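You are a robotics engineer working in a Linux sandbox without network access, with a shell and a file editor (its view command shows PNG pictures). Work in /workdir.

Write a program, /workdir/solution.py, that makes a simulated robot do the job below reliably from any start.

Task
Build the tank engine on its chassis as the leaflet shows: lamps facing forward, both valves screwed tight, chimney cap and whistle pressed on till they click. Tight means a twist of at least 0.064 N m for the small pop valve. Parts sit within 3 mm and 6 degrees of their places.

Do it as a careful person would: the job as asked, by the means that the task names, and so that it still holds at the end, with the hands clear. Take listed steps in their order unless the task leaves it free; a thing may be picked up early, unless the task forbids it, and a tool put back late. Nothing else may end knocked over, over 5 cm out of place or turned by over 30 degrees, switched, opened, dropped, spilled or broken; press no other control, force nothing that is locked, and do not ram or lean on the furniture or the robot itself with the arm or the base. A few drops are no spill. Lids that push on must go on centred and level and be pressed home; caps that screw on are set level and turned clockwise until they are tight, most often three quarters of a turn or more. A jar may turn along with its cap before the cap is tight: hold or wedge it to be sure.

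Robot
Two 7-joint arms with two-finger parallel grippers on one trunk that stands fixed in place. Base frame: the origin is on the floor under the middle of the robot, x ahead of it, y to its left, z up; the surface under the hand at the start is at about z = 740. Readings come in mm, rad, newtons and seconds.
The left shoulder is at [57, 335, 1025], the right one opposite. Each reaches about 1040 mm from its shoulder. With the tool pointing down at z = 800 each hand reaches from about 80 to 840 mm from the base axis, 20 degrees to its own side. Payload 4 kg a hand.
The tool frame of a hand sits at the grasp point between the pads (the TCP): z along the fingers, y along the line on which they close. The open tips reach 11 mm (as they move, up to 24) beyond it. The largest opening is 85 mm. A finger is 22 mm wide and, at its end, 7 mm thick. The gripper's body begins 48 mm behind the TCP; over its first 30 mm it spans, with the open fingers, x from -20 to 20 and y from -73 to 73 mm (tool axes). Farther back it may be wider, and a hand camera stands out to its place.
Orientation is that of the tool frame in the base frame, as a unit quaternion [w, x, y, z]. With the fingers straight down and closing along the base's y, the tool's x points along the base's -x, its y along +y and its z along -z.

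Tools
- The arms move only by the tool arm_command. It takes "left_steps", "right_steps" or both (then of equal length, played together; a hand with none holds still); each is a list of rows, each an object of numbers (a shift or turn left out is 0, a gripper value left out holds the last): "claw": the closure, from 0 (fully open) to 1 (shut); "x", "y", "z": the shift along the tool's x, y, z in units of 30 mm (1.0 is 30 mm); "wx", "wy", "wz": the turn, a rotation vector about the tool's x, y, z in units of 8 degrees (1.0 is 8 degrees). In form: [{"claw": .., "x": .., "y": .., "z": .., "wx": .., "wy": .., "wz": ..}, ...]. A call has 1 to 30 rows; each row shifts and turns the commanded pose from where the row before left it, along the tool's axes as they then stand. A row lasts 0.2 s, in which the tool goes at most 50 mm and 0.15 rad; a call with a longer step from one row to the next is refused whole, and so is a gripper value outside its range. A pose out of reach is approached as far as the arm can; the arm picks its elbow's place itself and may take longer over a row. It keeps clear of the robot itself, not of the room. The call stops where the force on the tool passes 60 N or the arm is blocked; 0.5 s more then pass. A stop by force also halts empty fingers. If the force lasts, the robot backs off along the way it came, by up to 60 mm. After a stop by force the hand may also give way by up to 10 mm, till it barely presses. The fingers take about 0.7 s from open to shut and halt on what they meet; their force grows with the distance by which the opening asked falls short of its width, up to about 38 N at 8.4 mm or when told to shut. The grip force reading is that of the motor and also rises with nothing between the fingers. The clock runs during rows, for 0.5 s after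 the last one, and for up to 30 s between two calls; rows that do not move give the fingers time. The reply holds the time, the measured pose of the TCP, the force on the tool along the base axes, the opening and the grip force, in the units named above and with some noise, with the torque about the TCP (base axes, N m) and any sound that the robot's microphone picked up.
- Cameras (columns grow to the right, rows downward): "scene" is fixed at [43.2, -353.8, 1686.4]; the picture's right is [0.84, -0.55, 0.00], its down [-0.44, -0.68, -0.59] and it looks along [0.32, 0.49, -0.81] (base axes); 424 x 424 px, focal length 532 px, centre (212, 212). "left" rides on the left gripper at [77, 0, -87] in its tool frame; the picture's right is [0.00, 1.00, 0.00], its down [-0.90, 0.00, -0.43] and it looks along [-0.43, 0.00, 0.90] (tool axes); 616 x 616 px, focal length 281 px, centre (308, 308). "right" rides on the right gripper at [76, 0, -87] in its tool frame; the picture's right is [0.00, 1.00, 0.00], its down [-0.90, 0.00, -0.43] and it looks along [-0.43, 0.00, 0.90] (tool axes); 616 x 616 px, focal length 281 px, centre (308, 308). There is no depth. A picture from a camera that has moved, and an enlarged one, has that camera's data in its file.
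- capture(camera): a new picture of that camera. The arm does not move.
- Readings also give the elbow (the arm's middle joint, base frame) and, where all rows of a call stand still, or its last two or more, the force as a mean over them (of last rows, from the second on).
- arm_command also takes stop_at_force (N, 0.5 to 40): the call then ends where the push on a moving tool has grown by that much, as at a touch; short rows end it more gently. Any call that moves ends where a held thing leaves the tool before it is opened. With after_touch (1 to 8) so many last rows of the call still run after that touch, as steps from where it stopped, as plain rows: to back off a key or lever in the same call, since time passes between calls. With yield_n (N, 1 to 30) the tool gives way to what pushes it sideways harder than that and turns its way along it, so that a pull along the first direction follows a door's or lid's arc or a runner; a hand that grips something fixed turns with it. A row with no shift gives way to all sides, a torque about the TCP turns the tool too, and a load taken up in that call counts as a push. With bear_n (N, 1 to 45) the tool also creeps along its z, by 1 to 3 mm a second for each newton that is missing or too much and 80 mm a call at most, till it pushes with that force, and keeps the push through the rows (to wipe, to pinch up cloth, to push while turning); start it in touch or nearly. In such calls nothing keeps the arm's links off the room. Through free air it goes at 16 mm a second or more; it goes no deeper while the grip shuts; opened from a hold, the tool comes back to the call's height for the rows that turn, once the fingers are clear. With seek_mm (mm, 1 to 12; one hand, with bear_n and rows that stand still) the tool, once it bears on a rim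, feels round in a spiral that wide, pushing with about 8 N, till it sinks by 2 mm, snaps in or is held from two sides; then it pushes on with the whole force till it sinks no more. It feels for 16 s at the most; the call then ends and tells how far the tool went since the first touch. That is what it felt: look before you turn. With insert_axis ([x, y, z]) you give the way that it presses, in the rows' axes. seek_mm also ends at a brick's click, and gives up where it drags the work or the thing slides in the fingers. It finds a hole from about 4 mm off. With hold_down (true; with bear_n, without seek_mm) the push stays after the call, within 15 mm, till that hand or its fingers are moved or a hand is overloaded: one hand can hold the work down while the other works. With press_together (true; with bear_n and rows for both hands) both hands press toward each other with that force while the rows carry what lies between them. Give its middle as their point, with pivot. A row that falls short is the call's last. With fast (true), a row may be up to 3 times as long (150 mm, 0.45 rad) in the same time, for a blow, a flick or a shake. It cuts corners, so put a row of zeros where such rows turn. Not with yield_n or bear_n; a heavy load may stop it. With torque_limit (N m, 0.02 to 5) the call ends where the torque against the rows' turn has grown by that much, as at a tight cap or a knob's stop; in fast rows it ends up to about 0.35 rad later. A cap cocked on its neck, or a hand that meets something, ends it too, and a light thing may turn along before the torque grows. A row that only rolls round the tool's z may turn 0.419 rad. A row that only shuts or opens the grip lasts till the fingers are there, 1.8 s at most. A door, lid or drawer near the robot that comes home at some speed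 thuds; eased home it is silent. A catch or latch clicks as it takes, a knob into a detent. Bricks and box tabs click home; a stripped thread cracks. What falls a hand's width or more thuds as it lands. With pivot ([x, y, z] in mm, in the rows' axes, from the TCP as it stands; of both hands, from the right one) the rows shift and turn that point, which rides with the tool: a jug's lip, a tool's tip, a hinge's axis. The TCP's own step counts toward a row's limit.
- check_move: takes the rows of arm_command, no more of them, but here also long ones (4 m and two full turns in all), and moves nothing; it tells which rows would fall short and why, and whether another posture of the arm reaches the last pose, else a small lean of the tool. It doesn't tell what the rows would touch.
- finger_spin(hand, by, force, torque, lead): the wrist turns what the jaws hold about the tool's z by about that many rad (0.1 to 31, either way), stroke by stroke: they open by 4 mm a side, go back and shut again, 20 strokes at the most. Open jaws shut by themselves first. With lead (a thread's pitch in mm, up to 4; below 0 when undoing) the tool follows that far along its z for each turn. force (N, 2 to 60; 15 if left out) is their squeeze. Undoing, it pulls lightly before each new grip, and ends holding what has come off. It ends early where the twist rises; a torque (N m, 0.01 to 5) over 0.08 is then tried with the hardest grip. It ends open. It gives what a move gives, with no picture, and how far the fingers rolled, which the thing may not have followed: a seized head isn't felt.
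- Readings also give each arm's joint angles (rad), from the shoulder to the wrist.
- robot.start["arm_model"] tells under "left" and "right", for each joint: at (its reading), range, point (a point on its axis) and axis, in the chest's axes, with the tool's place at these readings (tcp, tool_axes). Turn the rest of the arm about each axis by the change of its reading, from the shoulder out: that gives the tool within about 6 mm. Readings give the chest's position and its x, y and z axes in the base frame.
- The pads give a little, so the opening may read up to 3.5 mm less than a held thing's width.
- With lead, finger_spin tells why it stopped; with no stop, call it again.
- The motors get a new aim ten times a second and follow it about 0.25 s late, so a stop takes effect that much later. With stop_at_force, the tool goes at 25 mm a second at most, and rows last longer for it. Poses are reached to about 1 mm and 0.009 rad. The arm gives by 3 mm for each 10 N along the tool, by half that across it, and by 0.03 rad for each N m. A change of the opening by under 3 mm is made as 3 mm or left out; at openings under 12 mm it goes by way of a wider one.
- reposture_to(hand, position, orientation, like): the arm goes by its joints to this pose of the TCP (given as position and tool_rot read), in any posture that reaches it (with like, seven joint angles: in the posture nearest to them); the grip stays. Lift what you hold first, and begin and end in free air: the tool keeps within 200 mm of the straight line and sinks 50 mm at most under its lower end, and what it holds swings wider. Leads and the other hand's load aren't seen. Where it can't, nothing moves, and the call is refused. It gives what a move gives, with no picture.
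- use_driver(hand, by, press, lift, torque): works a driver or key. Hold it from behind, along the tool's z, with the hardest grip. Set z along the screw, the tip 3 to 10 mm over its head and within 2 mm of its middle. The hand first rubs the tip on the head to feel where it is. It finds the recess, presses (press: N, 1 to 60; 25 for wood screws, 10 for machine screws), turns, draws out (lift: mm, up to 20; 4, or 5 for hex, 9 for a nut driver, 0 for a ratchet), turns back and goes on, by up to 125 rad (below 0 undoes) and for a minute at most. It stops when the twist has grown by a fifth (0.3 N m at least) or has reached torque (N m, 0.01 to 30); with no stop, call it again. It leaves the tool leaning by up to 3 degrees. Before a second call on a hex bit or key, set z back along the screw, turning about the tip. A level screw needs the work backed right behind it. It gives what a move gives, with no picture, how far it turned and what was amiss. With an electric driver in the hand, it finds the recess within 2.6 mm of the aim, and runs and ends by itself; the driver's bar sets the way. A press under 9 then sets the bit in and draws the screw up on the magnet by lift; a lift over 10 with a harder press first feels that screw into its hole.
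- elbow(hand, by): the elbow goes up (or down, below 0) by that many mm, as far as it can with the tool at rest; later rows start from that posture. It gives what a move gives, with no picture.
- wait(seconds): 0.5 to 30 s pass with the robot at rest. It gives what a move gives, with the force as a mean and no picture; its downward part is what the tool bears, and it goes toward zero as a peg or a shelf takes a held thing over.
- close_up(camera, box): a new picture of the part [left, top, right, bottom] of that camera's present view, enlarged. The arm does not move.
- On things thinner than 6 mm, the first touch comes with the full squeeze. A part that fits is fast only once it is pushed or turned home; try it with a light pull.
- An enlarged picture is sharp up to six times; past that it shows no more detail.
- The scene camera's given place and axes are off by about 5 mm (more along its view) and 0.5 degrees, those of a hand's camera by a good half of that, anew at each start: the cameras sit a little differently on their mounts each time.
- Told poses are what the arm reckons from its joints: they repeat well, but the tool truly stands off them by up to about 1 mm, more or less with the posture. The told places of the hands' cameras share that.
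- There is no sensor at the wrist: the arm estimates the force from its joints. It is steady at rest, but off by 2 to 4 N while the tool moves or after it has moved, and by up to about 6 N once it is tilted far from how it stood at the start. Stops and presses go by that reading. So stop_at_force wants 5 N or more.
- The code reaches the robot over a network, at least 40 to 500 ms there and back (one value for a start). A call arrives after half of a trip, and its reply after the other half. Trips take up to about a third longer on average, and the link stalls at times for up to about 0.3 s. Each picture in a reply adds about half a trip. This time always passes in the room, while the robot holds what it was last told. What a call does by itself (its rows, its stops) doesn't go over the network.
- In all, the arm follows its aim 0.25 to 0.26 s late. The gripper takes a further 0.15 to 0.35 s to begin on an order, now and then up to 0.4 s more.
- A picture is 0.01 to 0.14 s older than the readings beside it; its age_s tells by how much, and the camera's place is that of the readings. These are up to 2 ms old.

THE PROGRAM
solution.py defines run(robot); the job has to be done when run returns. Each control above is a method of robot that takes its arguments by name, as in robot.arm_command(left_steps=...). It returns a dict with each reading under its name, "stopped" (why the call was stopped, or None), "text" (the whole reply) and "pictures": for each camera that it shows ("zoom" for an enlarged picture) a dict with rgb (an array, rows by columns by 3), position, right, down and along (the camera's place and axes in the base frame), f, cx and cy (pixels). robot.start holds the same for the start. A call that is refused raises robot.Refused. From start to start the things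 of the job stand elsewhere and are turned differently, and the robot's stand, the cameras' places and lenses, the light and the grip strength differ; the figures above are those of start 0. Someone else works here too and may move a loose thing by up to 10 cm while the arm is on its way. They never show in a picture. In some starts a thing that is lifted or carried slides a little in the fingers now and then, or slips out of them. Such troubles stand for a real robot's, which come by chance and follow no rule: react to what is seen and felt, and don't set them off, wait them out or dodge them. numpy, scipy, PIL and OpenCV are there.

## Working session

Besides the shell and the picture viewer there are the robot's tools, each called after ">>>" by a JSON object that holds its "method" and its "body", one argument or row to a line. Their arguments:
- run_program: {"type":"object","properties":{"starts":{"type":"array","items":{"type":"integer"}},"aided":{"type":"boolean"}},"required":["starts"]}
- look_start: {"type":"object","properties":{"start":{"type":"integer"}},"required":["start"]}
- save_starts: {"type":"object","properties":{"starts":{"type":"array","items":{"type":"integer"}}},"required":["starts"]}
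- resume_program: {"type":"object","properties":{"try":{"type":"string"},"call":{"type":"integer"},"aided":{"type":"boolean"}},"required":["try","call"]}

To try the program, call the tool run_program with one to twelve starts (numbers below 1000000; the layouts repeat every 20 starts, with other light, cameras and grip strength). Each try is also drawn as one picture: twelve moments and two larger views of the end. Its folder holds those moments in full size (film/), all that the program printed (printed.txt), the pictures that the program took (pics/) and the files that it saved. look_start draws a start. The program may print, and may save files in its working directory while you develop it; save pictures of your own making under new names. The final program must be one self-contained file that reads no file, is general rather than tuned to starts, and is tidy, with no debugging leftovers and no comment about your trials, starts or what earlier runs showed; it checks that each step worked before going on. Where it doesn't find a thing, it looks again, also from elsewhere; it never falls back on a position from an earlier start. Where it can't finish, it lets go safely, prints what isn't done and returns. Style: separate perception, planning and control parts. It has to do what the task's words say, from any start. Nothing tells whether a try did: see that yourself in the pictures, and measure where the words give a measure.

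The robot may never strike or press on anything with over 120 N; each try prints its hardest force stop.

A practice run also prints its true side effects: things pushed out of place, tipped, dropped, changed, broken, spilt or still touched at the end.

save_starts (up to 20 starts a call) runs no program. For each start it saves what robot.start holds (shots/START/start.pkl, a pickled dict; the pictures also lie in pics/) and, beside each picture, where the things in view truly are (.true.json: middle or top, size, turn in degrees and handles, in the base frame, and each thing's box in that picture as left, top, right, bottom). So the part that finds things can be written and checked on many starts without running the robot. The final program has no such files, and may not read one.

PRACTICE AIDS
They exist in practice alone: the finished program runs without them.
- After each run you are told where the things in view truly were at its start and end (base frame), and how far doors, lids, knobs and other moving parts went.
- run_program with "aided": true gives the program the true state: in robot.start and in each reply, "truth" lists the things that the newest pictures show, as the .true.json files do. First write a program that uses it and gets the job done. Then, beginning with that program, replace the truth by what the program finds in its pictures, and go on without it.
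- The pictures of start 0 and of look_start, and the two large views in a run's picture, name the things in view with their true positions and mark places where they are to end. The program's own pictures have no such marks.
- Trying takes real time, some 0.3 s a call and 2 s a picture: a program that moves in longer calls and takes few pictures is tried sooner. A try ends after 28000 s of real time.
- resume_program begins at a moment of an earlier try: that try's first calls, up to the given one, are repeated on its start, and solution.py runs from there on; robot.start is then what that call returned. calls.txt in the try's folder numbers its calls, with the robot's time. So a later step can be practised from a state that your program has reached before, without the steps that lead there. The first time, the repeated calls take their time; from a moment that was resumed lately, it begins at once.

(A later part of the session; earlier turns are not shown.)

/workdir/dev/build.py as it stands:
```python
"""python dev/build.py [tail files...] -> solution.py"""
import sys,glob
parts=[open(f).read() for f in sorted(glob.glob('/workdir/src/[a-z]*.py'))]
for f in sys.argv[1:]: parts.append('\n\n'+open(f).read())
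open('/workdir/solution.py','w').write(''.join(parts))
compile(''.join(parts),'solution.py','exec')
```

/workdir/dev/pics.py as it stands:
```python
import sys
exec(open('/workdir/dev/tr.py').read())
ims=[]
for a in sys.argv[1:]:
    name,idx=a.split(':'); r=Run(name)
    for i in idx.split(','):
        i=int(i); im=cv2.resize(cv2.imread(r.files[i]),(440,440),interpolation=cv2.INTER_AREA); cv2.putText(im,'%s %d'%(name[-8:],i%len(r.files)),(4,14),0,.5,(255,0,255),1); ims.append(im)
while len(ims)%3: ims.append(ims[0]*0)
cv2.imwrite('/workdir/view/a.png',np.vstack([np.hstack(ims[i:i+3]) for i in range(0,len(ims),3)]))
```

View /workdir/view/a.png

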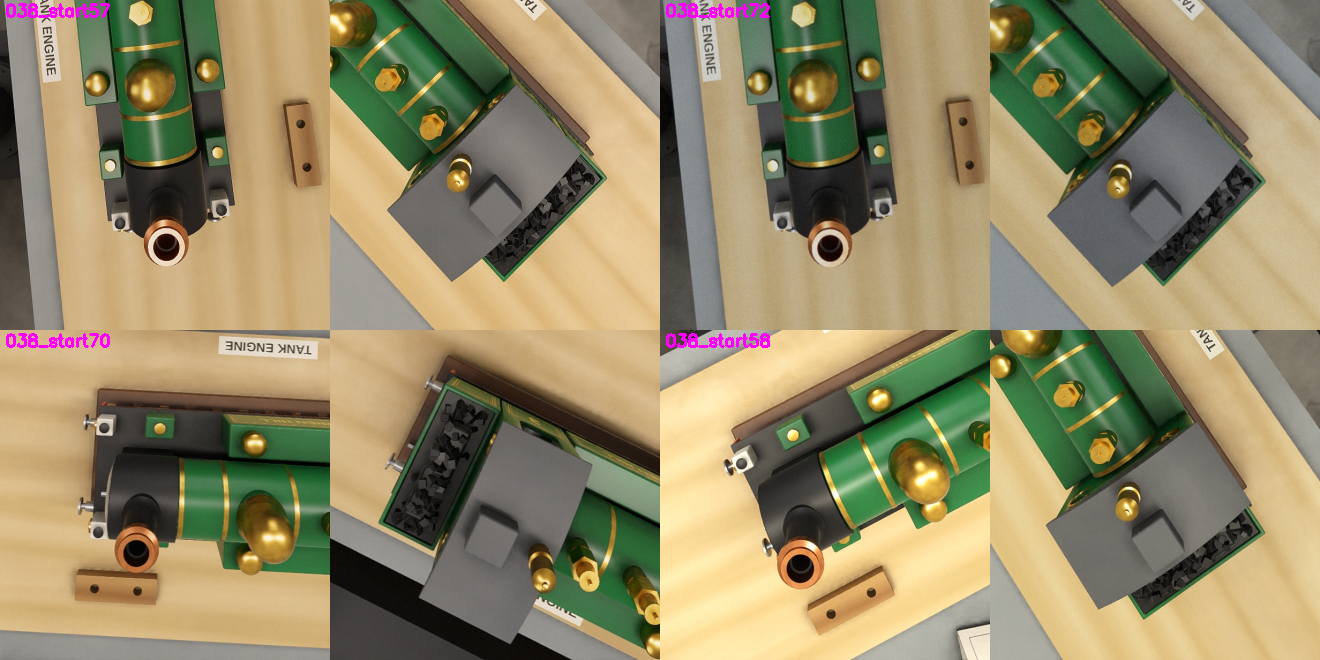

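```bash
cd /workdir; for s in 58 59; do grep -n "find\[\|READ chimney cap\|read chimney cap\|^== .*cap\|plan chimney cap\|fine chimney cap" runs/038_start$s/trace.txt | cut -c1-210 | head -40; echo; done; python dev/pics.py 038_start58:23,24,25 038_start59:30,31,32
```

```text
16:find[0] views [0, 2] of 1 NOT [] leads [] 3s
113:** find[1] views [11, 22] of 21 NOT ['chimney cap'] leads [('chimney cap', '[627 -93 750]', 0.51), ('chimney cap', '[627 -93 750]', 0.47), ('chimney cap', '[627 -91 750]', 0.44)] 43s
125:  read chimney cap [626.0 -92.7 739.0] yaw -110 tilt 0 s0.29 g0.41 m0.49 
136:  read chimney cap [625.6 -89.1 743.6] yaw -152 tilt 38 s0.27 g0.44 m0.49 
137:  read chimney cap [625.7 -92.2 738.8] yaw -96 tilt 0 s0.28 g0.40 m0.48 
138:  read chimney cap [626.9 -92.3 739.8] yaw -75 tilt 5 s0.28 g0.39 m0.47 
139:** find[2] views [23, 25] of 1 NOT ['chimney cap'] leads [('chimney cap', '[625 -93 748]', 0.49), ('chimney cap', '[626 -92 745]', 0.48), ('chimney cap', '[626 -92 746]', 0.47)] 5s
175:  READ chimney cap [629.4 -97.3 754.0] yaw 12 up [-0.97 0.21 0.11] s0.31 g0.57 M0.66 
190:  READ chimney cap [628.7 -92.3 751.4] yaw 52 up [-0.60 0.80 0.00] s0.45 g0.61 M0.75 FLIP from [-0.6 -0.8 -0.0]
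215:  READ chimney cap [629.0 -92.2 750.8] yaw -20 up [-0.94 -0.33 0.05] s0.40 g0.68 M0.75 
230:  READ chimney cap [628.7 -92.3 751.4] yaw 3 up [-1.00 0.06 0.00] s0.46 g0.52 M0.73 FLIP from [-1.0 -0.1 -0.0]
231:** find[3] views [26, 37] of 1 NOT ['chimney cap'] leads [('chimney cap', '[629 -92 751]', np.float64(0.75)), ('chimney cap', '[629 -92 751]', np.float64(0.73)), ('chimney cap', '[630 -93 751]', 0.52)] 25s
256:  READ chimney cap [628.9 -92.2 750.3] yaw -53 up [-0.63 -0.77 -0.00] s0.43 g0.64 M0.89 
257:find[4] views [38, 40] of 1 NOT [] leads [] 4s
497:find[5] views [71, 73] of 1 NOT [] leads [] 5s
545:find[6] views [79, 81] of 1 NOT [] leads [] 4s
738:== [14] chimney cap  call 521
751:  READ chimney cap [629.3 -91.7 751.5] yaw -51 up [-0.63 -0.77 0.00] s0.51 g0.67 M0.89 
752:  plan chimney cap right cost 18 w 25.0 take[3 p4.0 yaw 180 lean 6] leave[12 p4.0 yaw -90 lean 52] tip [5.7 5.7 13.5] to [574 -70 760] 2.4s
755:  fine chimney cap s0.75 g0.78 m1.15
757:  read chimney cap [623.5 -92.3 751.4] yaw -50 tilt 90 s0.75 g0.78 m1.15 
763:  fine chimney cap s0.80 g0.65 m1.13
794:  READ chimney cap [573.5 -75.4 755.1] yaw 1 up [-0.00 -0.00 1.00] s0.73 g0.73 M1.01 
795:find[7] views [119, 121] of 1 NOT [] leads [] 5s
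796:== [15] chimney cap  call 565
809:  READ chimney cap [573.8 -75.4 754.0] yaw 1 up [-0.00 -0.00 1.00] s0.45 g0.73 M1.18 
810:  plan chimney cap right cost 2 w 25.0 take[0 p4.0 yaw -134 lean 0] leave[1 p4.0 yaw -105 lean 0] tip [0.0 0.0 4.0] to [414 74 934] 0.2s
813:  fine chimney cap s0.91 g0.27 m1.04
814:  read chimney cap [574.0 -75.5 749.1] yaw 1 tilt 0 s0.91 g0.27 m1.04 
820:  fine chimney cap s0.90 g0.80 m1.30
836:== [16] chimney cap  call 601
1183:find[8] views [162, 164] of 1 NOT [] leads [] 16s

12:find[0] views [0, 2] of 1 NOT [] leads [] 2s
21:find[1] views [0, 6] of 0 NOT [] leads [] 1s
101:  read chimney cap [387.3 -207.3 744.7] yaw -109 tilt 38 s0.31 g0.59 m0.61 
102:  read chimney cap [388.1 -206.6 745.4] yaw 162 tilt 38 s0.30 g0.56 m0.58 
103:  read chimney cap [390.7 -206.6 745.4] yaw 155 tilt 34 s0.29 g0.54 m0.57 
131:  read chimney cap [387.6 -207.2 744.7] yaw -72 tilt 38 s0.33 g0.52 m0.58 
132:  read chimney cap [387.9 -206.8 745.5] yaw -50 tilt 39 s0.32 g0.51 m0.57 
141:** find[2] views [15, 26] of 21 NOT ['chimney cap', 'lamp'] leads [('lamp', '[367 158 761]', 0.75), ('chimney cap', '[389 -211 749]', 0.58), ('chimney cap', '[389 -210 750]', 0.57)] 55s
147:find[3] views [27, 29] of 1 NOT [] leads [] 2s
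159:  read chimney cap [385.3 -207.8 746.1] yaw 124 tilt 38 s0.30 g0.49 m0.54 
160:  read chimney cap [390.7 -212.6 743.2] yaw -53 tilt 34 s0.26 g0.53 m0.53 
161:  read chimney cap [387.3 -207.1 742.9] yaw -15 tilt 35 s0.28 g0.49 m0.53 
162:  read chimney cap [387.2 -208.8 740.5] yaw -29 tilt 19 s0.28 g0.49 m0.53 
174:  read chimney cap [389.5 -206.9 744.2] yaw 30 tilt 41 s0.29 g0.50 m0.54 
175:  read chimney cap [386.7 -207.3 744.0] yaw 145 tilt 34 s0.27 g0.51 m0.52 
178:  read chimney cap [387.2 -206.3 745.5] yaw -66 tilt 43 s0.28 g0.50 m0.52 
179:  read chimney cap [388.8 -212.1 741.0] yaw 113 tilt 17 s0.29 g0.46 m0.52 
180:  read chimney cap [384.2 -209.7 744.0] yaw 22 tilt 34 s0.27 g0.45 m0.49 
181:  read chimney cap [386.7 -213.5 744.7] yaw 112 tilt 29 s0.26 g0.44 m0.48 
182:** find[4] views [30, 32] of 1 NOT ['chimney cap'] leads [('chimney cap', '[388 -210 749]', 0.54), ('chimney cap', '[388 -210 749]', 0.52), ('chimney cap', '[388 -210 750]', 0.52)] 4s
218:  READ chimney cap [387.5 -212.5 751.5] yaw -99 up [-0.95 -0.31 -0.00] s0.56 g0.73 M0.53 
232:  READ chimney cap [387.5 -212.5 751.5] yaw -68 up [-0.97 0.23 -0.00] s0.56 g0.69 M0.51 FLIP from [-1.0 -0.2 0.1]
247:  READ chimney cap [387.6 -212.5 751.5] yaw -88 up [-1.00 -0.09 -0.00] s0.53 g0.73 M0.52 FLIP from [-1.0 0.1 -0.0]
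263:  READ chimney cap [387.3 -211.9 751.2] yaw -110 up [-0.88 -0.46 -0.08] s0.54 g0.81 M0.55 FLIP from [-0.8 -0.5 0.3]
292:  READ chimney cap [387.5 -212.5 751.5] yaw -84 up [-1.00 -0.04 -0.00] s0.56 g0.74 M0.53 
302:  READ chimney cap [387.5 -212.5 751.5] yaw -98 up [-0.96 -0.29 -0.00] s0.56 g0.73 M0.52 
312:  READ chimney cap [387.5 -212.5 751.4] yaw -120 up [-0.81 -0.59 -0.00] s0.49 g0.79 M0.55 
327:  READ chimney cap [387.5 -212.5 751.5] yaw -83 up [-1.00 -0.02 -0.00] s0.55 g0.71 M0.52 FLIP from [-1.0 0.0 0.0]
342:  READ chimney cap [387.6 -212.6 751.5] yaw -70 up [-0.99 0.17 -0.00] s0.53 g0.70 M0.51 FLIP from [-1.0 -0.2 0.0]
357:  READ chimney cap [388.2 -213.3 751.5] yaw 157 up [0.48 -0.83 -0.28] s0.31 g0.65 M0.38 FLIP from [0.4 0.7 0.6]
372:  READ chimney cap [387.5 -212.5 751.4] yaw -62 up [-0.94 0.35 -0.00] s0.54 g0.68 M0.51 FLIP from [-0.9 -0.3 0.3]
373:** find[5] views [33, 44] of 1 NOT ['chimney cap'] leads [('chimney cap', '[387 -212 751]', np.float64(0.55)), ('chimney cap', '[388 -213 751]', np.float64(0.53)), ('chimney cap', '[387 -213 751]', np.float
396:  READ chimney cap [388.0 -213.0 751.1] yaw -108 up [-0.90 -0.44 -0.00] s0.59 g0.77 M0.89 
397:find[6] views [45, 47] of 1 NOT [] leads [] 4s
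813:== [13] chimney cap  call 488
827:  READ chimney cap [387.6 -213.1 751.4] yaw -109 up [-0.90 -0.44 -0.00] s0.65 g0.78 M0.95 
828:  plan chimney cap left cost 19 w 25.0 take[1 p4.0 yaw 97 lean 4] leave[15 p4.0 yaw 180 lean 52] tip [6.9 4.0 13.5] to [490 -58 760] 2.9s
831:  fine chimney cap s0.78 g0.92 m1.23
833:  read chimney cap [387.4 -207.5 751.4] yaw -108 tilt 90 s0.78 g0.92 m1.23 
839:  fine chimney cap s0.80 g0.85 m1.23
```

View /workdir/view/a.png

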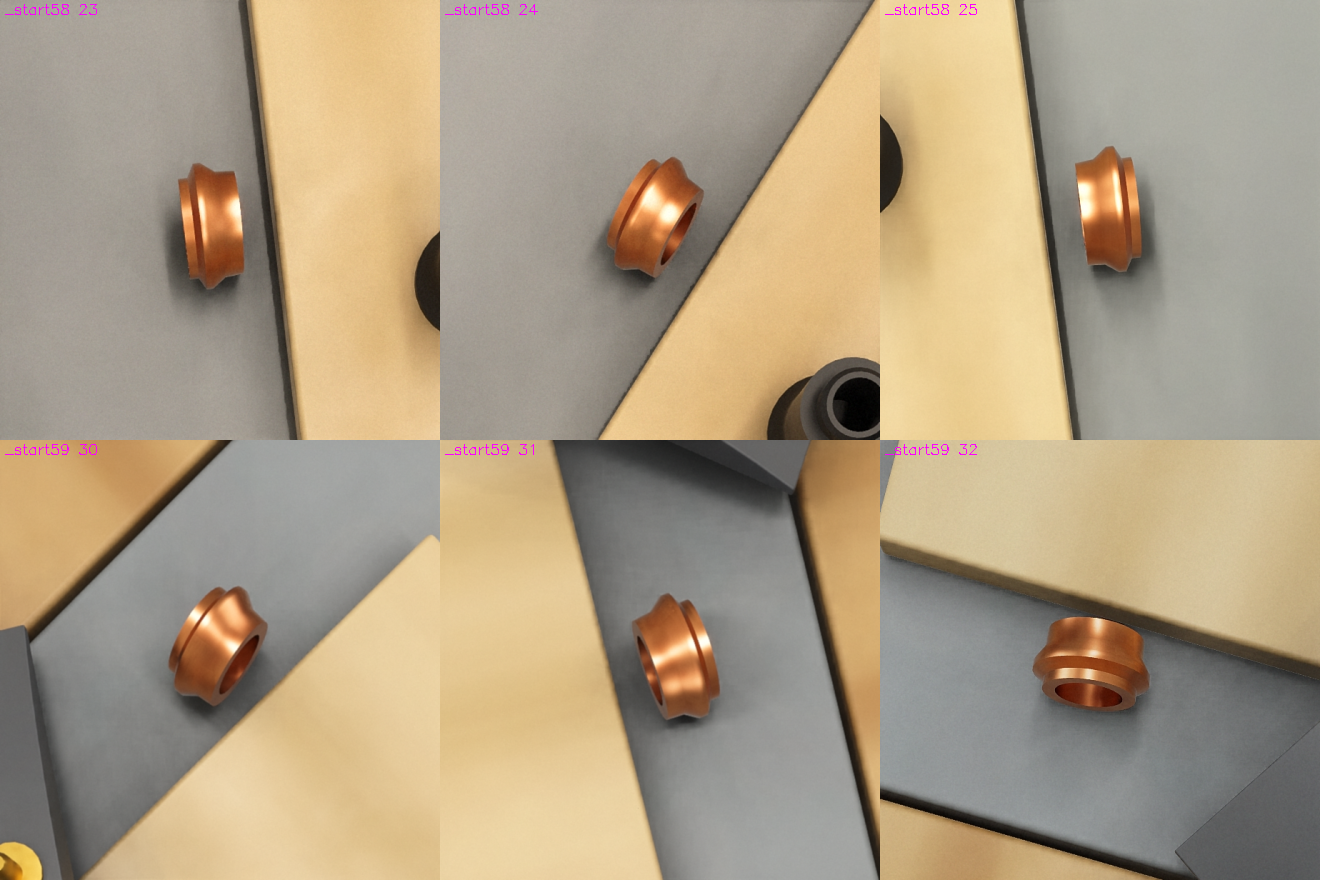

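```bash
cd /workdir && python dev/build.py dev/trace.py && wc -l solution.py && ls runs | tail -5
```

```text
2702 solution.py
038_start61
038_start64
038_start70
038_start72
039_start64
```

```bash
cd /workdir && cat src/f_job.py
```

```text
# ======================================================================================
# The job
# ======================================================================================

SNUG = 0.09         # the twist in N m at which spinning a valve down ends
CLICK_FORCE = 40.0
STAGE_TRIES = 24


def corners_of(thing):
    return apply(thing.pose, thing.kind.mesh.corners)


class Scout:
    """Takes the cameras round and keeps the scene up to date."""

    def __init__(self, rig):
        self.rig, self.scene = rig, rig.scene
        self.rounds = 0
        self.followed = Counter()       # how many leads to each kind have been looked at closely
        self.unsure = []        # spots that need a new look

    def view(self, spot, half, distance=300.0, slant=0.0, headings=range(0, 360, 30)):
        """A view of what is within `half` of the spot, from the easiest heading, as a list of one, or of none if no arm gets there."""
        tools = np.array([viewpoint(spot, heading, slant, distance) for heading in headings])
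        tools[:, 2, 3] += self.scene.heights(margin=2).lift_for(hand_points(FULL_GAP), tools, 20)
        arm = self.rig.take_up(tools, FULL_GAP)
        return [arm.look(half and spot + rectangle(half, half, 0, half), 0)] if arm else []

    def circle(self, spot, half, distance):
        """Views of a spot from three sides, other ones each time."""
        self.rounds += 1
        return [view for k in range(3) for view in
                self.view(spot, half, distance, -22, 43 * self.rounds + 120 * k + np.array([0, -20, 20, -40, 40]))]

    def close_views(self, thing):
        return self.circle(thing.middle, thing.kind.mesh.radius + 35, 185 + 1.3 * thing.kind.mesh.radius)

    def sweep(self, zone, slant):
        """Views that cover a zone (x0, y0, x1, y1) and overlap by half."""
        xs, ys = (np.linspace(low + 100, high - 100, math.ceil((high - low - 200) / step) + 1)
                  for low, high, step in zip(zone[:2], zone[2:], (195, 135)))
        return [view for k, y in enumerate(ys) for x in xs[::(-1) ** k]
                for view in self.view(np.array([x, y, BOARD_TOP]), 140, slant=slant)]

    def find_bench(self):
        """Finds the board, the chassis on it and the leaflet behind, and calibrates the cameras."""
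        scene, views, leaflet = self.scene, [], None
        for spots in ([(450, 450), (450, 200), (450, -50)], [(350, -300), (560, 50), (560, 350), (350, 600)]):
            for spot in spots:
                views += self.view(np.array([*spot, TABLE_TOP]), None, 430, headings=(60, 90, 120, 240, 270, 300))
            scene.board = find_sheet(BOARD, views, (), (480, 120), (200, 330))
            if scene.board:
                centre = scene.board.pose[:2, 3]
                zone = np.concatenate([centre - (100, 220), centre + (100, 220)])
                find_things(scene, views, [] if scene.things else [CHASSIS], zone, bar=0.65)
                leaflet = find_sheet(CARD, views, scene.bodies(), centre + (240, 0), (77, 220))
                if leaflet and scene.things:
                    break
        if not scene.things:
            raise Setback('the chassis was not found')
        scene.chassis = scene.things[0]
        scene.things += [leaflet] if leaflet else []
        for k, arm in enumerate(sorted(self.rig.arms.values(), key=lambda arm: arm.parked)):
            self.calibrate(arm, k == 0)
            for view in views:
                if view.tints is arm.camera.tints:
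                    view.set_mount(arm.mount)
        scene.board.pose = fit_sheet(BOARD, scene.board.pose, views, scene.bodies()).pose

    def calibrate(self, arm, first):
        """Finds how the camera sits on the hand from four views of the chassis. The second arm adopts the first one's frame."""
        chassis, views, front = self.scene.chassis, [], (110, 0, FOOTPLATE)
        spot = apply(chassis.pose, front)
        tools = np.array([tool_pose(spot + Z * 75, yaw) for yaw in range(0, 360, 10)])
        rolls = arm_shape(arm.side, tools)[2]
        self.rig.claim(arm)
        for k, roll in enumerate(np.copysign(1, arm.roll) * np.array([135, 45, -45, -135])):
            with contextlib.suppress(OutOfReach):
                self.rig.travel(arm, raised(tools[np.argmin(abs(rolls - roll))], 70 * (k % 2)), FULL_GAP)
                views.append(arm.look(spot + rectangle(70, 70, 0, 70), 0))
        if len(views) > 1:
            level = shift(*chassis.pose[:2, 3], BOARD_TOP) @ turn(Z, yaw_of(chassis.pose))
            known = looseness(level, (6, 6, 0.4), (0.15, 0.15, 2))
            seen = fit(CHASSIS.mesh, level, views, known, (), (9, 7, 5, 3, 2, 1.2), mount=np.eye(4)).pose
            if first:
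                chassis.pose = seen
            arm.offset, arm.mount = apply(chassis.pose, front) - apply(seen, front), views[0].mount
            arm.aim = shift(*arm.offset) @ arm.aim

    def search(self, views, zone, tumbled):
        """Looks in the views for what is missing, and follows the leads with close views."""
        scene, followed = self.scene, []
        scene.settle()
        self.doubt(views)
        for lead in find_things(scene, views, scene.missing(), zone, tumbled):
            kind, spot = lead.thing.kind, lead.thing.middle
            before = [np.linalg.norm(other.middle - spot) for other in followed if other.kind is kind]
            if kind in scene.missing() and len(before) < 3 and min(before, default=np.inf) > 25:
                followed.append(lead.thing)
                bar = max(0.72 - 0.03 * self.followed[kind], 0.62)
                find_things(scene, self.close_views(lead.thing), [kind], square(spot, 20 + kind.mesh.radius), tumbled, bar)
                self.followed[kind] += 1

    def survey(self, needed):
        """Sweeps the board, then again from other sides and further out, until none of the needed kinds is missing."""
        scene = self.scene
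        for margin, slant in [(28, 0), (28, -20), (120, 12)]:
            half = BOARD.mesh.high[:2] + margin
            zone = np.concatenate([scene.board.pose[:2, 3] - half, scene.board.pose[:2, 3] + half])
            self.search(self.sweep(zone, slant), zone, slant != 0 or any(thing.lost for thing in scene.things))
            if not set(needed) & set(scene.missing()):
                break

    def doubt(self, views):
        """Marks as lost the things that the views should show but do not, and the parts that have left their seats.

        A part that sits right vouches for the one under it, which it may hide.
        """
        scene = self.scene
        evidence = [Evidence(view, scene.known()) for view in views]
        for thing in sorted(scene.known(scene.board), key=lambda thing: -thing.pose[2, 3]):
            inside = [item for item in evidence if item.view.within(item.view.project(thing.middle)[0], 15)]
            if thing.seat:
                if not scene.seated_on(thing):
                    self.audit(thing, inside)
            elif inside and thing.kind is not CARD and not thing.lost:
                known = looseness(thing.pose, 1.2, 1.5, pivot=thing.middle)
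                found = fit(thing.kind.mesh, thing.pose, [item.view for item in inside], known, scene.bodies(thing), (2.5, 1.5))
                if found.shown > 60 and presence(thing.kind, found, inside) < (0.8 if 35 < thing.kind.mesh.radius < 150 else 0.58):
                    scene.lose(thing)

    def recheck(self, spot):
        """Looks round a spot and finds anew whatever is no longer where it was."""
        self.search(self.circle(np.array([*spot[:2], BOARD_TOP + 20]), 160, 330), square(spot, 150), True)

    def examine(self, thing):
        """Makes out from close views which way up and round a fallen part lies."""
        scene, kind = self.scene, thing.kind
        evidence = [Evidence(view, scene.known(thing)) for view in self.close_views(thing)]
        thing.fallen = False
        if evidence:
            sighting = closest_reading(sighted(kind, thing.pose, evidence, scene), evidence, scene)
            thing.pose = sighting.thing.pose if sighting.merit > 0.55 else thing.pose

    def confirm(self, thing, views, again=False):
        """Measures a loose thing closely, or makes sure again that it has not moved. It is lost if the views fail to show it."""
        scene, kind = self.scene, thing.kind
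        if sum(len(expected_edges(view, *thing.body, scene.bodies(thing)).points) for view in views) < 60:
            return
        evidence = [Evidence(view, scene.known(thing)) for view in views]
        sighting = sighted(kind, thing.pose, evidence, scene, rough=False)
        if not again or sighting.merit < 0.85:
            rival = sighted(kind, thing.pose, evidence, scene)
            sighting = best_reading(rival if rival.merit > sighting.merit + 0.05 else sighting, evidence, scene, 0.06)
        rivals = nearby(thing, evidence, scene) if 0.6 <= sighting.merit < 1 else []
        if sighting.merit < 0.6 or any(rival.merit > sighting.merit + 0.25 for rival in rivals):
            scene.lose(thing)
            raise Setback(f'the {kind.name} is not where it was', thing.middle)
        T = sighting.thing.pose
        known = lying_loose(kind, T, 1.5, levelled(kind, T, scene) is not None)
        thing.pose = fit(kind.mesh, T, views, known, scene.bodies(thing), (1.5, 1)).pose

    def gauge(self, arm, view):
        """Measures how the held thing sits in the fingers.

        One picture tells little about distance. So the thing keeps its expected height, unless it is seen to have slid or swung.
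        """
        load, tool = arm.load, arm.tool
        kind, held, others, pads = load.thing.kind, tool @ load.expected, self.scene.bodies(load.thing), apply(tool, [0, 0, 15])

        def fitted(T, shifts, swings, reaches):
            known = looseness(T, shifts, 1e3, pivot=pads) + looseness(T, (1e3, 0.4, 1e3), (0.7, swings, 0.7), tool[:3, :3], pads)
            return fit(kind.mesh, T, [view], with_symmetry(kind, T, known), others, reaches)

        best = still = fitted(held, (0.4, 0.4, 0.15), 2.5, (3, 2, 1))
        shifted = np.linalg.norm(apply(still.pose @ inverse(held), pads) - pads) > 1.6
        if shifted or still.support < 0.55:
            for drop, angle in itertools.product((0, 6), (0, -14, 14)):
                found = fitted(shift(*pads - Z * drop) @ turn(tool[:3, 1], angle) @ shift(*-pads) @ held, (1, 1, 3), 5, (6, 3, 2, 1))
                margin = 0.04 if best is not still else -0.03 if shifted else 0.1
                best = found if found.support > best.support + margin and found.shown > 0.6 * still.shown else best
        load.thing.pose, load.pose = best.pose, inverse(tool) @ best.pose
        load.expected = load.expected if best is still else load.pose

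    def seen_place(self, seat, views):
        """Where the views show a seat to be, and whether its part is gone. The scene follows an engine that has slid."""
        scene, base = self.scene, self.scene.holder(seat.on)
        known = looseness(base.pose, (2, 2, 0.2), (0.1, 0.1, 0.4), pivot=scene.place_of(seat)[:3, 3])
        found = fit(base.kind.mesh, base.pose, views, with_symmetry(base.kind, base.pose, known), scene.bodies(base), (3, 2, 1))
        slid = (apply(found.pose, seat.at) - apply(base.pose, seat.at)) * [1, 1, 0]
        if found.shown > 100 and found.support > 0.45 and np.linalg.norm(slid) > 1.5:
            scene.shift(scene.chassis, shift(*slid - unit(slid)) @ scene.chassis.pose)
        return found.pose @ shift(*seat.at), found.shown > 80 and found.support < 0.22

    def line_up(self, arm, seat):
        """Measures the held part and its place in one picture; gives the tool pose at which the two meet."""
        thing, place = arm.load.thing, self.scene.place_of(seat)
        thing.pose = arm.tool @ arm.load.pose
        view = arm.look(np.concatenate([corners_of(thing), apply(place, thing.kind.mesh.corners * [1, 1, 0])]), 20)
        self.gauge(arm, view)
        place, gone = self.seen_place(seat, [view])
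        if gone:
            raise Setback(f'the {seat.on} is not as it should be', place[:3, 3])
        return nearest_match(thing.kind, thing.pose, place) @ inverse(arm.load.pose)

    def measure(self, thing, views, place):
        """Fits a part that stands on or over its place on the engine."""
        kind, fits = thing.kind, []
        for angle in (0, 30) if kind is VALVE else (0,):
            T = nearest_match(kind, thing.pose, place) @ turn(Z, angle)
            known = looseness(T, (1, 1, 3), (2, 2, 20 if kind is VALVE else 3), pivot=apply(T, kind.mesh.middle))
            fits.append(fit(kind.mesh, T, views, with_symmetry(kind, T, known), self.scene.bodies(thing), (4, 2.5, 1.5)))
        return max(fits, key=lambda found: found.support)

    def astray(self, thing, evidence):
        """Whether the pictures show enough of a part's seat to tell that it is not on it."""
        views, seat = [item.view for item in evidence], thing.seat
        place = self.seen_place(seat, views)[0]
        found = self.measure(thing, views, raised(place, 0 if thing.fast else 2))
        place = raised(place, 0 if thing.fast else np.clip(found.pose[2, 3] - place[2, 3], 0, seat.drop or 2))
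        return found.shown > 60 and (presence(thing.kind, found, evidence) < 0.6 or not is_at(thing.kind, found.pose, place, 4, 5.5))

    def audit(self, thing, evidence):
        """Makes sure that a part sits on its seat. Where the pictures speak against it, close views decide."""
        scene = self.scene
        if evidence and self.astray(thing, evidence):
            if self.astray(thing, [Evidence(view, scene.known()) for view in self.close_views(thing)]):
                print(f'The {thing.seat.name} is not on its seat.')
                scene.lose(thing)
                self.unsure.append(thing.middle)

    def verify(self, arm, thing):
        self.audit(thing, [Evidence(arm.look(corners_of(thing), 25), self.scene.known())])

    def inspect(self):
        """Looks the engine over from all sides."""
        for x in (110, -100):
            self.doubt(self.circle(apply(self.scene.chassis.pose, (x, 0, FOOTPLATE + 40)), 125, 300))


class Builder:
    """Works through the leaflet."""

    def __init__(self, robot):
        self.scene = Scene()
        self.rig = Rig(robot, self.scene)
        self.scout = Scout(self.rig)
        self.surveyed = self.inspected = False

    def approach(self, arm, thing, tool, gap):
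        """Looks at a loose part from just above and lowers the fingers to a pose by it. Gives its pose, the planned way round."""
        planned, name = thing.pose, thing.kind.name
        self.rig.travel(arm, self.rig.above(arm, tool, 45, gap), gap)
        self.scout.confirm(thing, [arm.look(corners_of(thing), 20)])
        if not is_at(thing.kind, thing.pose, planned, 4, 7):
            raise Setback(f'the {name} lies otherwise than it seemed')
        seen = nearest_match(thing.kind, planned, thing.pose)
        goal = seen @ inverse(planned) @ tool
        if arm.sink(goal) and arm.tool[2, 3] > goal[2, 3] + 1.5:
            self.scene.refused.append((arm.side, goal))
            raise Setback(f'the fingers met something on their way to the {name}', thing.middle)
        return seen

    def take(self, arm, move):
        """Lowers the fingers round a loose part, makes sure that it is still there, and grips it."""
        thing, name = move.thing, move.thing.kind.name
        grip, gap = inverse(thing.pose) @ move.take.tool, opening(move.width, move.take.play)
        planned = self.approach(arm, thing, move.take.tool, gap)
        self.scout.confirm(thing, [arm.look(corners_of(thing), 20)], again=True)
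        if not is_at(thing.kind, thing.pose, planned, 3, 5):
            raise Setback(f'the {name} has moved', thing.middle)
        offset = difference(inverse(arm.tool) @ nearest_match(thing.kind, planned, thing.pose) @ grip, np.eye(4))
        arm.set_gap(move.width - SQUEEZE)
        if not -5.5 < arm.gap - move.width < 2.5:
            arm.set_gap(gap)
            self.scene.refused.append((arm.side, planned @ grip))
            raise Setback(f'the fingers did not close on the {name}', thing.middle)
        held = nudged(np.eye(4), offset * [1, 0, 1, 0, 1, 0]) @ inverse(grip)
        arm.load = Load(thing, held, held, move.width, thing.pose)

    def dislodge(self, things):
        """Pushes one of these parts, for which no grip is free, out of its tight spot. Either way it is to be looked at anew."""
        push = max(filter(None, (best_push(self.scene, thing) for thing in things)), key=lambda push: push.worth, default=None)
        if not push:
            things[0].fallen, self.scene.refused = True, []
            raise Setback(f'no grip is free for the {things[0].kind.name}', things[0].middle)
        arm, thing = self.rig.arms[push.side], push.thing
        self.rig.claim(arm)
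        self.rig.rehearse(arm, push.start)
        self.approach(arm, thing, push.start, 0)
        thing.pose, self.scene.refused = shift(*arm.nudge(push.way)) @ thing.pose, []
        self.scene.lose(thing)
        self.scout.unsure.append(thing.middle)
        self.rig.withdraw(arm)

    def release(self, arm, play):
        load, arm.load = arm.load, None
        arm.set_gap(opening(load.width, play))
        self.rig.withdraw(arm)

    def set_down(self, arm, target, play):
        """Lowers the held part at a free place until it touches, and lets go."""
        thing = arm.load.thing
        self.rig.carry(arm, self.rig.above(arm, target @ inverse(arm.load.pose), 15))
        thing.pose = arm.tool @ arm.load.pose
        self.scout.gauge(arm, arm.look(corners_of(thing)))
        goal = nearest_match(thing.kind, thing.pose, target) @ inverse(arm.load.pose)
        arm.sink(raised(goal, 4), 9, 7)
        thing.pose = arm.tool @ arm.load.pose
        thing.fallen |= overturned(thing.kind, arm.load.source)
        self.release(arm, play)
        if levelled(thing.kind, thing.pose, self.scene, 10) is None:
            self.scene.lose(thing)
            self.scout.unsure.append(thing.middle)

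    def insert(self, arm, seat, goal, stride):
        """Lowers the held part into its seat and tells whether it has gone in: nearly home, or well below the rim as that was felt.

        Where it meets the rim, it tries a stride nearer and farther as the camera sees it, which is where the eye errs most.
        It goes on that way as long as it gets deeper.
        """
        allowed = seat.depth - 1.7 if seat.joint == 'screw' else min(max(3.5, seat.drop + 1.2), seat.depth - 2)
        slack, plunge = 5 + (seat.depth + 2 if seat.joint == 'screw' else allowed), seat.depth - allowed + 1.3
        away, gap = unit(goal[:3, :3] @ (20 * Z - CAMERA_SPOT) * [1, 1, 0]), arm.gap
        if seat.berth:
            arm.sink(shift(*seat.berth * self.scene.chassis.pose[:3, 0]) @ raised(goal, seat.depth + 9))
        steps, shorts = [0.0], {}
        while steps:
            step = steps.pop()
            arm.sink(shift(*step * away + Z * (seat.depth + 3)) @ goal, seat.depth + 8, slack)
            short = arm.tool[2, 3] - goal[2, 3]
            if short < allowed:
                return True
            if short > seat.depth + 4 or abs(arm.gap - gap) > 1:
                break
            if not shorts:
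                steps += [side * math.copysign(stride, short - seat.depth + 0.5) for side in (1, -1)]
            elif short < min(shorts.values()) - 1.2:
                steps.append(step + math.copysign(1.2, step))
            shorts[step], allowed = short, max(allowed, short - plunge)
            steps += [earlier for earlier in shorts if shorts[earlier] < allowed][:1]
            arm.move([raised(arm.aim, seat.depth + 13 - short)])
        return False

    def put(self, arm, seat, move):
        """Lines the held part up with its seat, lowers it until it is felt to be in, and lets go."""
        rig, thing, goal = self.rig, arm.load.thing, move.leave.tool
        for stride in (1.2, 2.4, 1.6):
            for _ in range(3):
                rig.carry(arm, rig.above(arm, goal, seat.depth + HOVER))
                planned, goal = goal, self.scout.line_up(arm, seat)
                if clearance(move.target.others, raised(goal, seat.drop), move.width, opening(move.width, move.leave.play)) < -1.5:
                    raise Setback(f'the {thing.kind.name} has shifted in the fingers')
                if close(goal, planned, 5, 4):
                    break
            if self.insert(arm, seat, goal, stride):
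                self.scene.put(thing, seat)
                self.release(arm, move.leave.play)
                return self.scout.verify(arm, thing)
        thing.fallen = True
        self.scene.refused.append((arm.side, goal))
        raise Setback(f'the {seat.name} does not go into its place', goal[:3, 3])

    def over(self, thing, height, gap):
        """Brings a hand over a part on the engine, its fingers across the engine and their tips so high over the seat."""
        place = self.scene.place_of(thing.seat)
        spot, yaw = place[:3, 3] + Z * (height + finger_tip(gap)), yaw_of(self.scene.chassis.pose)
        arm = self.rig.take_up([tool_pose(spot, yaw + angle) for angle in (0, 180)], gap)
        if not arm:
            raise Setback(f'no arm gets to the {thing.seat.name}')
        return arm

    def sight(self, arm, thing):
        """The pose of a part on the engine that is under the hand."""
        found = self.scout.measure(thing, [arm.look(corners_of(thing), 15)], thing.pose)
        if found.support < 0.35:
            self.scene.lose(thing)
            raise Setback(f'the {thing.kind.name} is not on its seat', thing.middle)
        return found.pose

    def tighten(self, thing):
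        """Spins a valve down onto its seat, then turns it with the hardest grip until it stays behind the hand."""
        arm, floor = self.over(thing, 55, opening(VALVE_FLATS, 5)), self.scene.place_of(thing.seat)[2, 3]
        thing.pose = self.sight(arm, thing)
        height = floor + 13.5 + finger_tip(VALVE_FLATS)
        if arm.sink(tool_pose([*thing.pose[:2, 3], height], yaw_of(arm.aim @ DOWN))):
            raise Setback('the fingers met something on their way to the valve', thing.middle)
        for _ in range(5):
            seated = arm.spin(31, SNUG, 1.0)
            grip = tool_pose([*thing.pose[:2, 3], height], yaw_of(arm.aim @ DOWN))
            arm.move([grip @ turn(Z, angle) for angle in np.linspace(0, np.clip(arm.roll, -120, 0) - arm.roll, 4)])
            thing.pose = self.sight(arm, thing)
            if seated and thing.pose[2, 3] < floor + 2.2:
                break
        else:
            self.scene.lose(thing)
            raise Setback('the valve does not go down', thing.middle)
        yaw = yaw_of(arm.aim @ DOWN)
        arm.move([tool_pose([*thing.pose[:2, 3], height], yaw + (yaw_of(thing.pose) - yaw) % 60 - 30)])
        arm.set_gap(VALVE_FLATS - SQUEEZE)
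        lags = []
        while len(lags) < 16 and not thing.fast:
            thing.pose = self.sight(arm, thing)
            lags.append(yaw_of(thing.pose) - yaw_of(arm.tool @ DOWN))
            thing.fast = (lags[-1] - lags[0] + 30) % 60 - 30 > 2.5
            if not thing.fast:
                arm.send([arm.aim @ turn(Z, 3.5)])
        arm.set_gap(opening(VALVE_FLATS, 5))
        self.rig.withdraw(arm)

    def press(self, thing):
        """Presses a part home with the shut fingertips."""
        crown, link = CROWNS[thing.kind], self.rig.link
        arm = self.over(thing, crown + 48, 45)
        thing.pose = self.sight(arm, thing)
        arm.set_gap(0)
        home, clicks = self.scene.place_of(thing.seat)[2, 3] + crown + finger_tip(0), link.clicks
        arm.sink(pose(arm.aim[:3, :3], [*thing.pose[:2, 3], home + 8]), 13, 10)
        short = arm.bear(CLICK_FORCE) - home
        thing.presses += abs(short) < 2.8
        thing.fast = abs(short) < 2.8 and (link.clicks > clicks or thing.presses > 1)
        arm.set_gap(45)
        self.scout.verify(arm, thing)

    def advance(self, seat):
        """Takes one step toward having a part fast on this seat."""
        scene, rig, self.inspected = self.scene, self.rig, False
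        if scene.holder(seat.name):
            return (self.tighten if seat.joint == 'screw' else self.press)(scene.holder(seat.name))
        if scene.chassis.lost or not scene.loose(seat.kind):
            return self.scout.survey([CHASSIS, seat.kind])
        for thing in scene.loose(seat.kind):
            if thing.fallen:
                self.scout.examine(thing)
        move = next_move(scene, seat)
        if not move:
            return self.dislodge(scene.loose(seat.kind))
        arm = rig.arms[move.side]
        rig.claim(arm)
        rig.rehearse(arm, move.take.tool, move.leave.tool)
        stopover = move.leave.tool @ inverse(move.take.tool) @ move.thing.pose
        self.take(arm, move)
        if np.allclose(move.target.pose, raised(scene.place_of(seat), seat.drop)):
            return self.put(arm, seat, move)
        move.thing.stopovers += 1
        self.set_down(arm, stopover, move.leave.play)

    def put_back(self):
        for arm in self.rig.arms.values():
            if arm.load:
                self.set_down(arm, arm.load.source, PLAY)

    def undone(self):
        return [seat for seat in LEAFLET if not (self.scene.holder(seat.name) and self.scene.holder(seat.name).fast)]

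    def step(self):
        """Does what is due next."""
        scout = self.scout
        self.put_back()
        if not self.scene.chassis:
            scout.find_bench()
        elif not self.surveyed:
            self.surveyed = True
            scout.survey(LOOSE_KINDS)
        elif scout.unsure:
            scout.recheck(scout.unsure.pop())
        elif self.undone():
            self.advance(self.undone()[0])
        else:
            scout.inspect()
            self.inspected = True

    def build(self):
        """Goes on until the engine is built and looked over, or until one stage has used up its tries."""
        tries = Counter()
        while self.undone() or not self.inspected:
            stage = self.undone()[0].name if self.undone() else 'last look'
            tries[stage] += 1
            if tries[stage] > (STAGE_TRIES if self.scene.chassis else 3):
                break
            try:
                self.step()
            except Setback as setback:
                print(f'{stage}: {setback}')
                self.scout.unsure += [] if setback.spot is None else [setback.spot]
            except (ValueError, IndexError) as error:
                print(f'{stage}: the pictures gave nothing to reckon with ({error})')

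    def leave(self):
        """Lets go of anything still held and takes the hands away."""
        with contextlib.suppress(Setback):
            self.put_back()
        for arm in self.rig.arms.values():
            with contextlib.suppress(Setback):
                self.rig.park(arm)


def run(robot):
    builder = Builder(robot)
    try:
        builder.build()
    finally:
        builder.leave()
    undone = ', '.join(seat.name for seat in builder.undone())
    print(f'Not done: {undone}.' if undone else 'The engine is built.')
```

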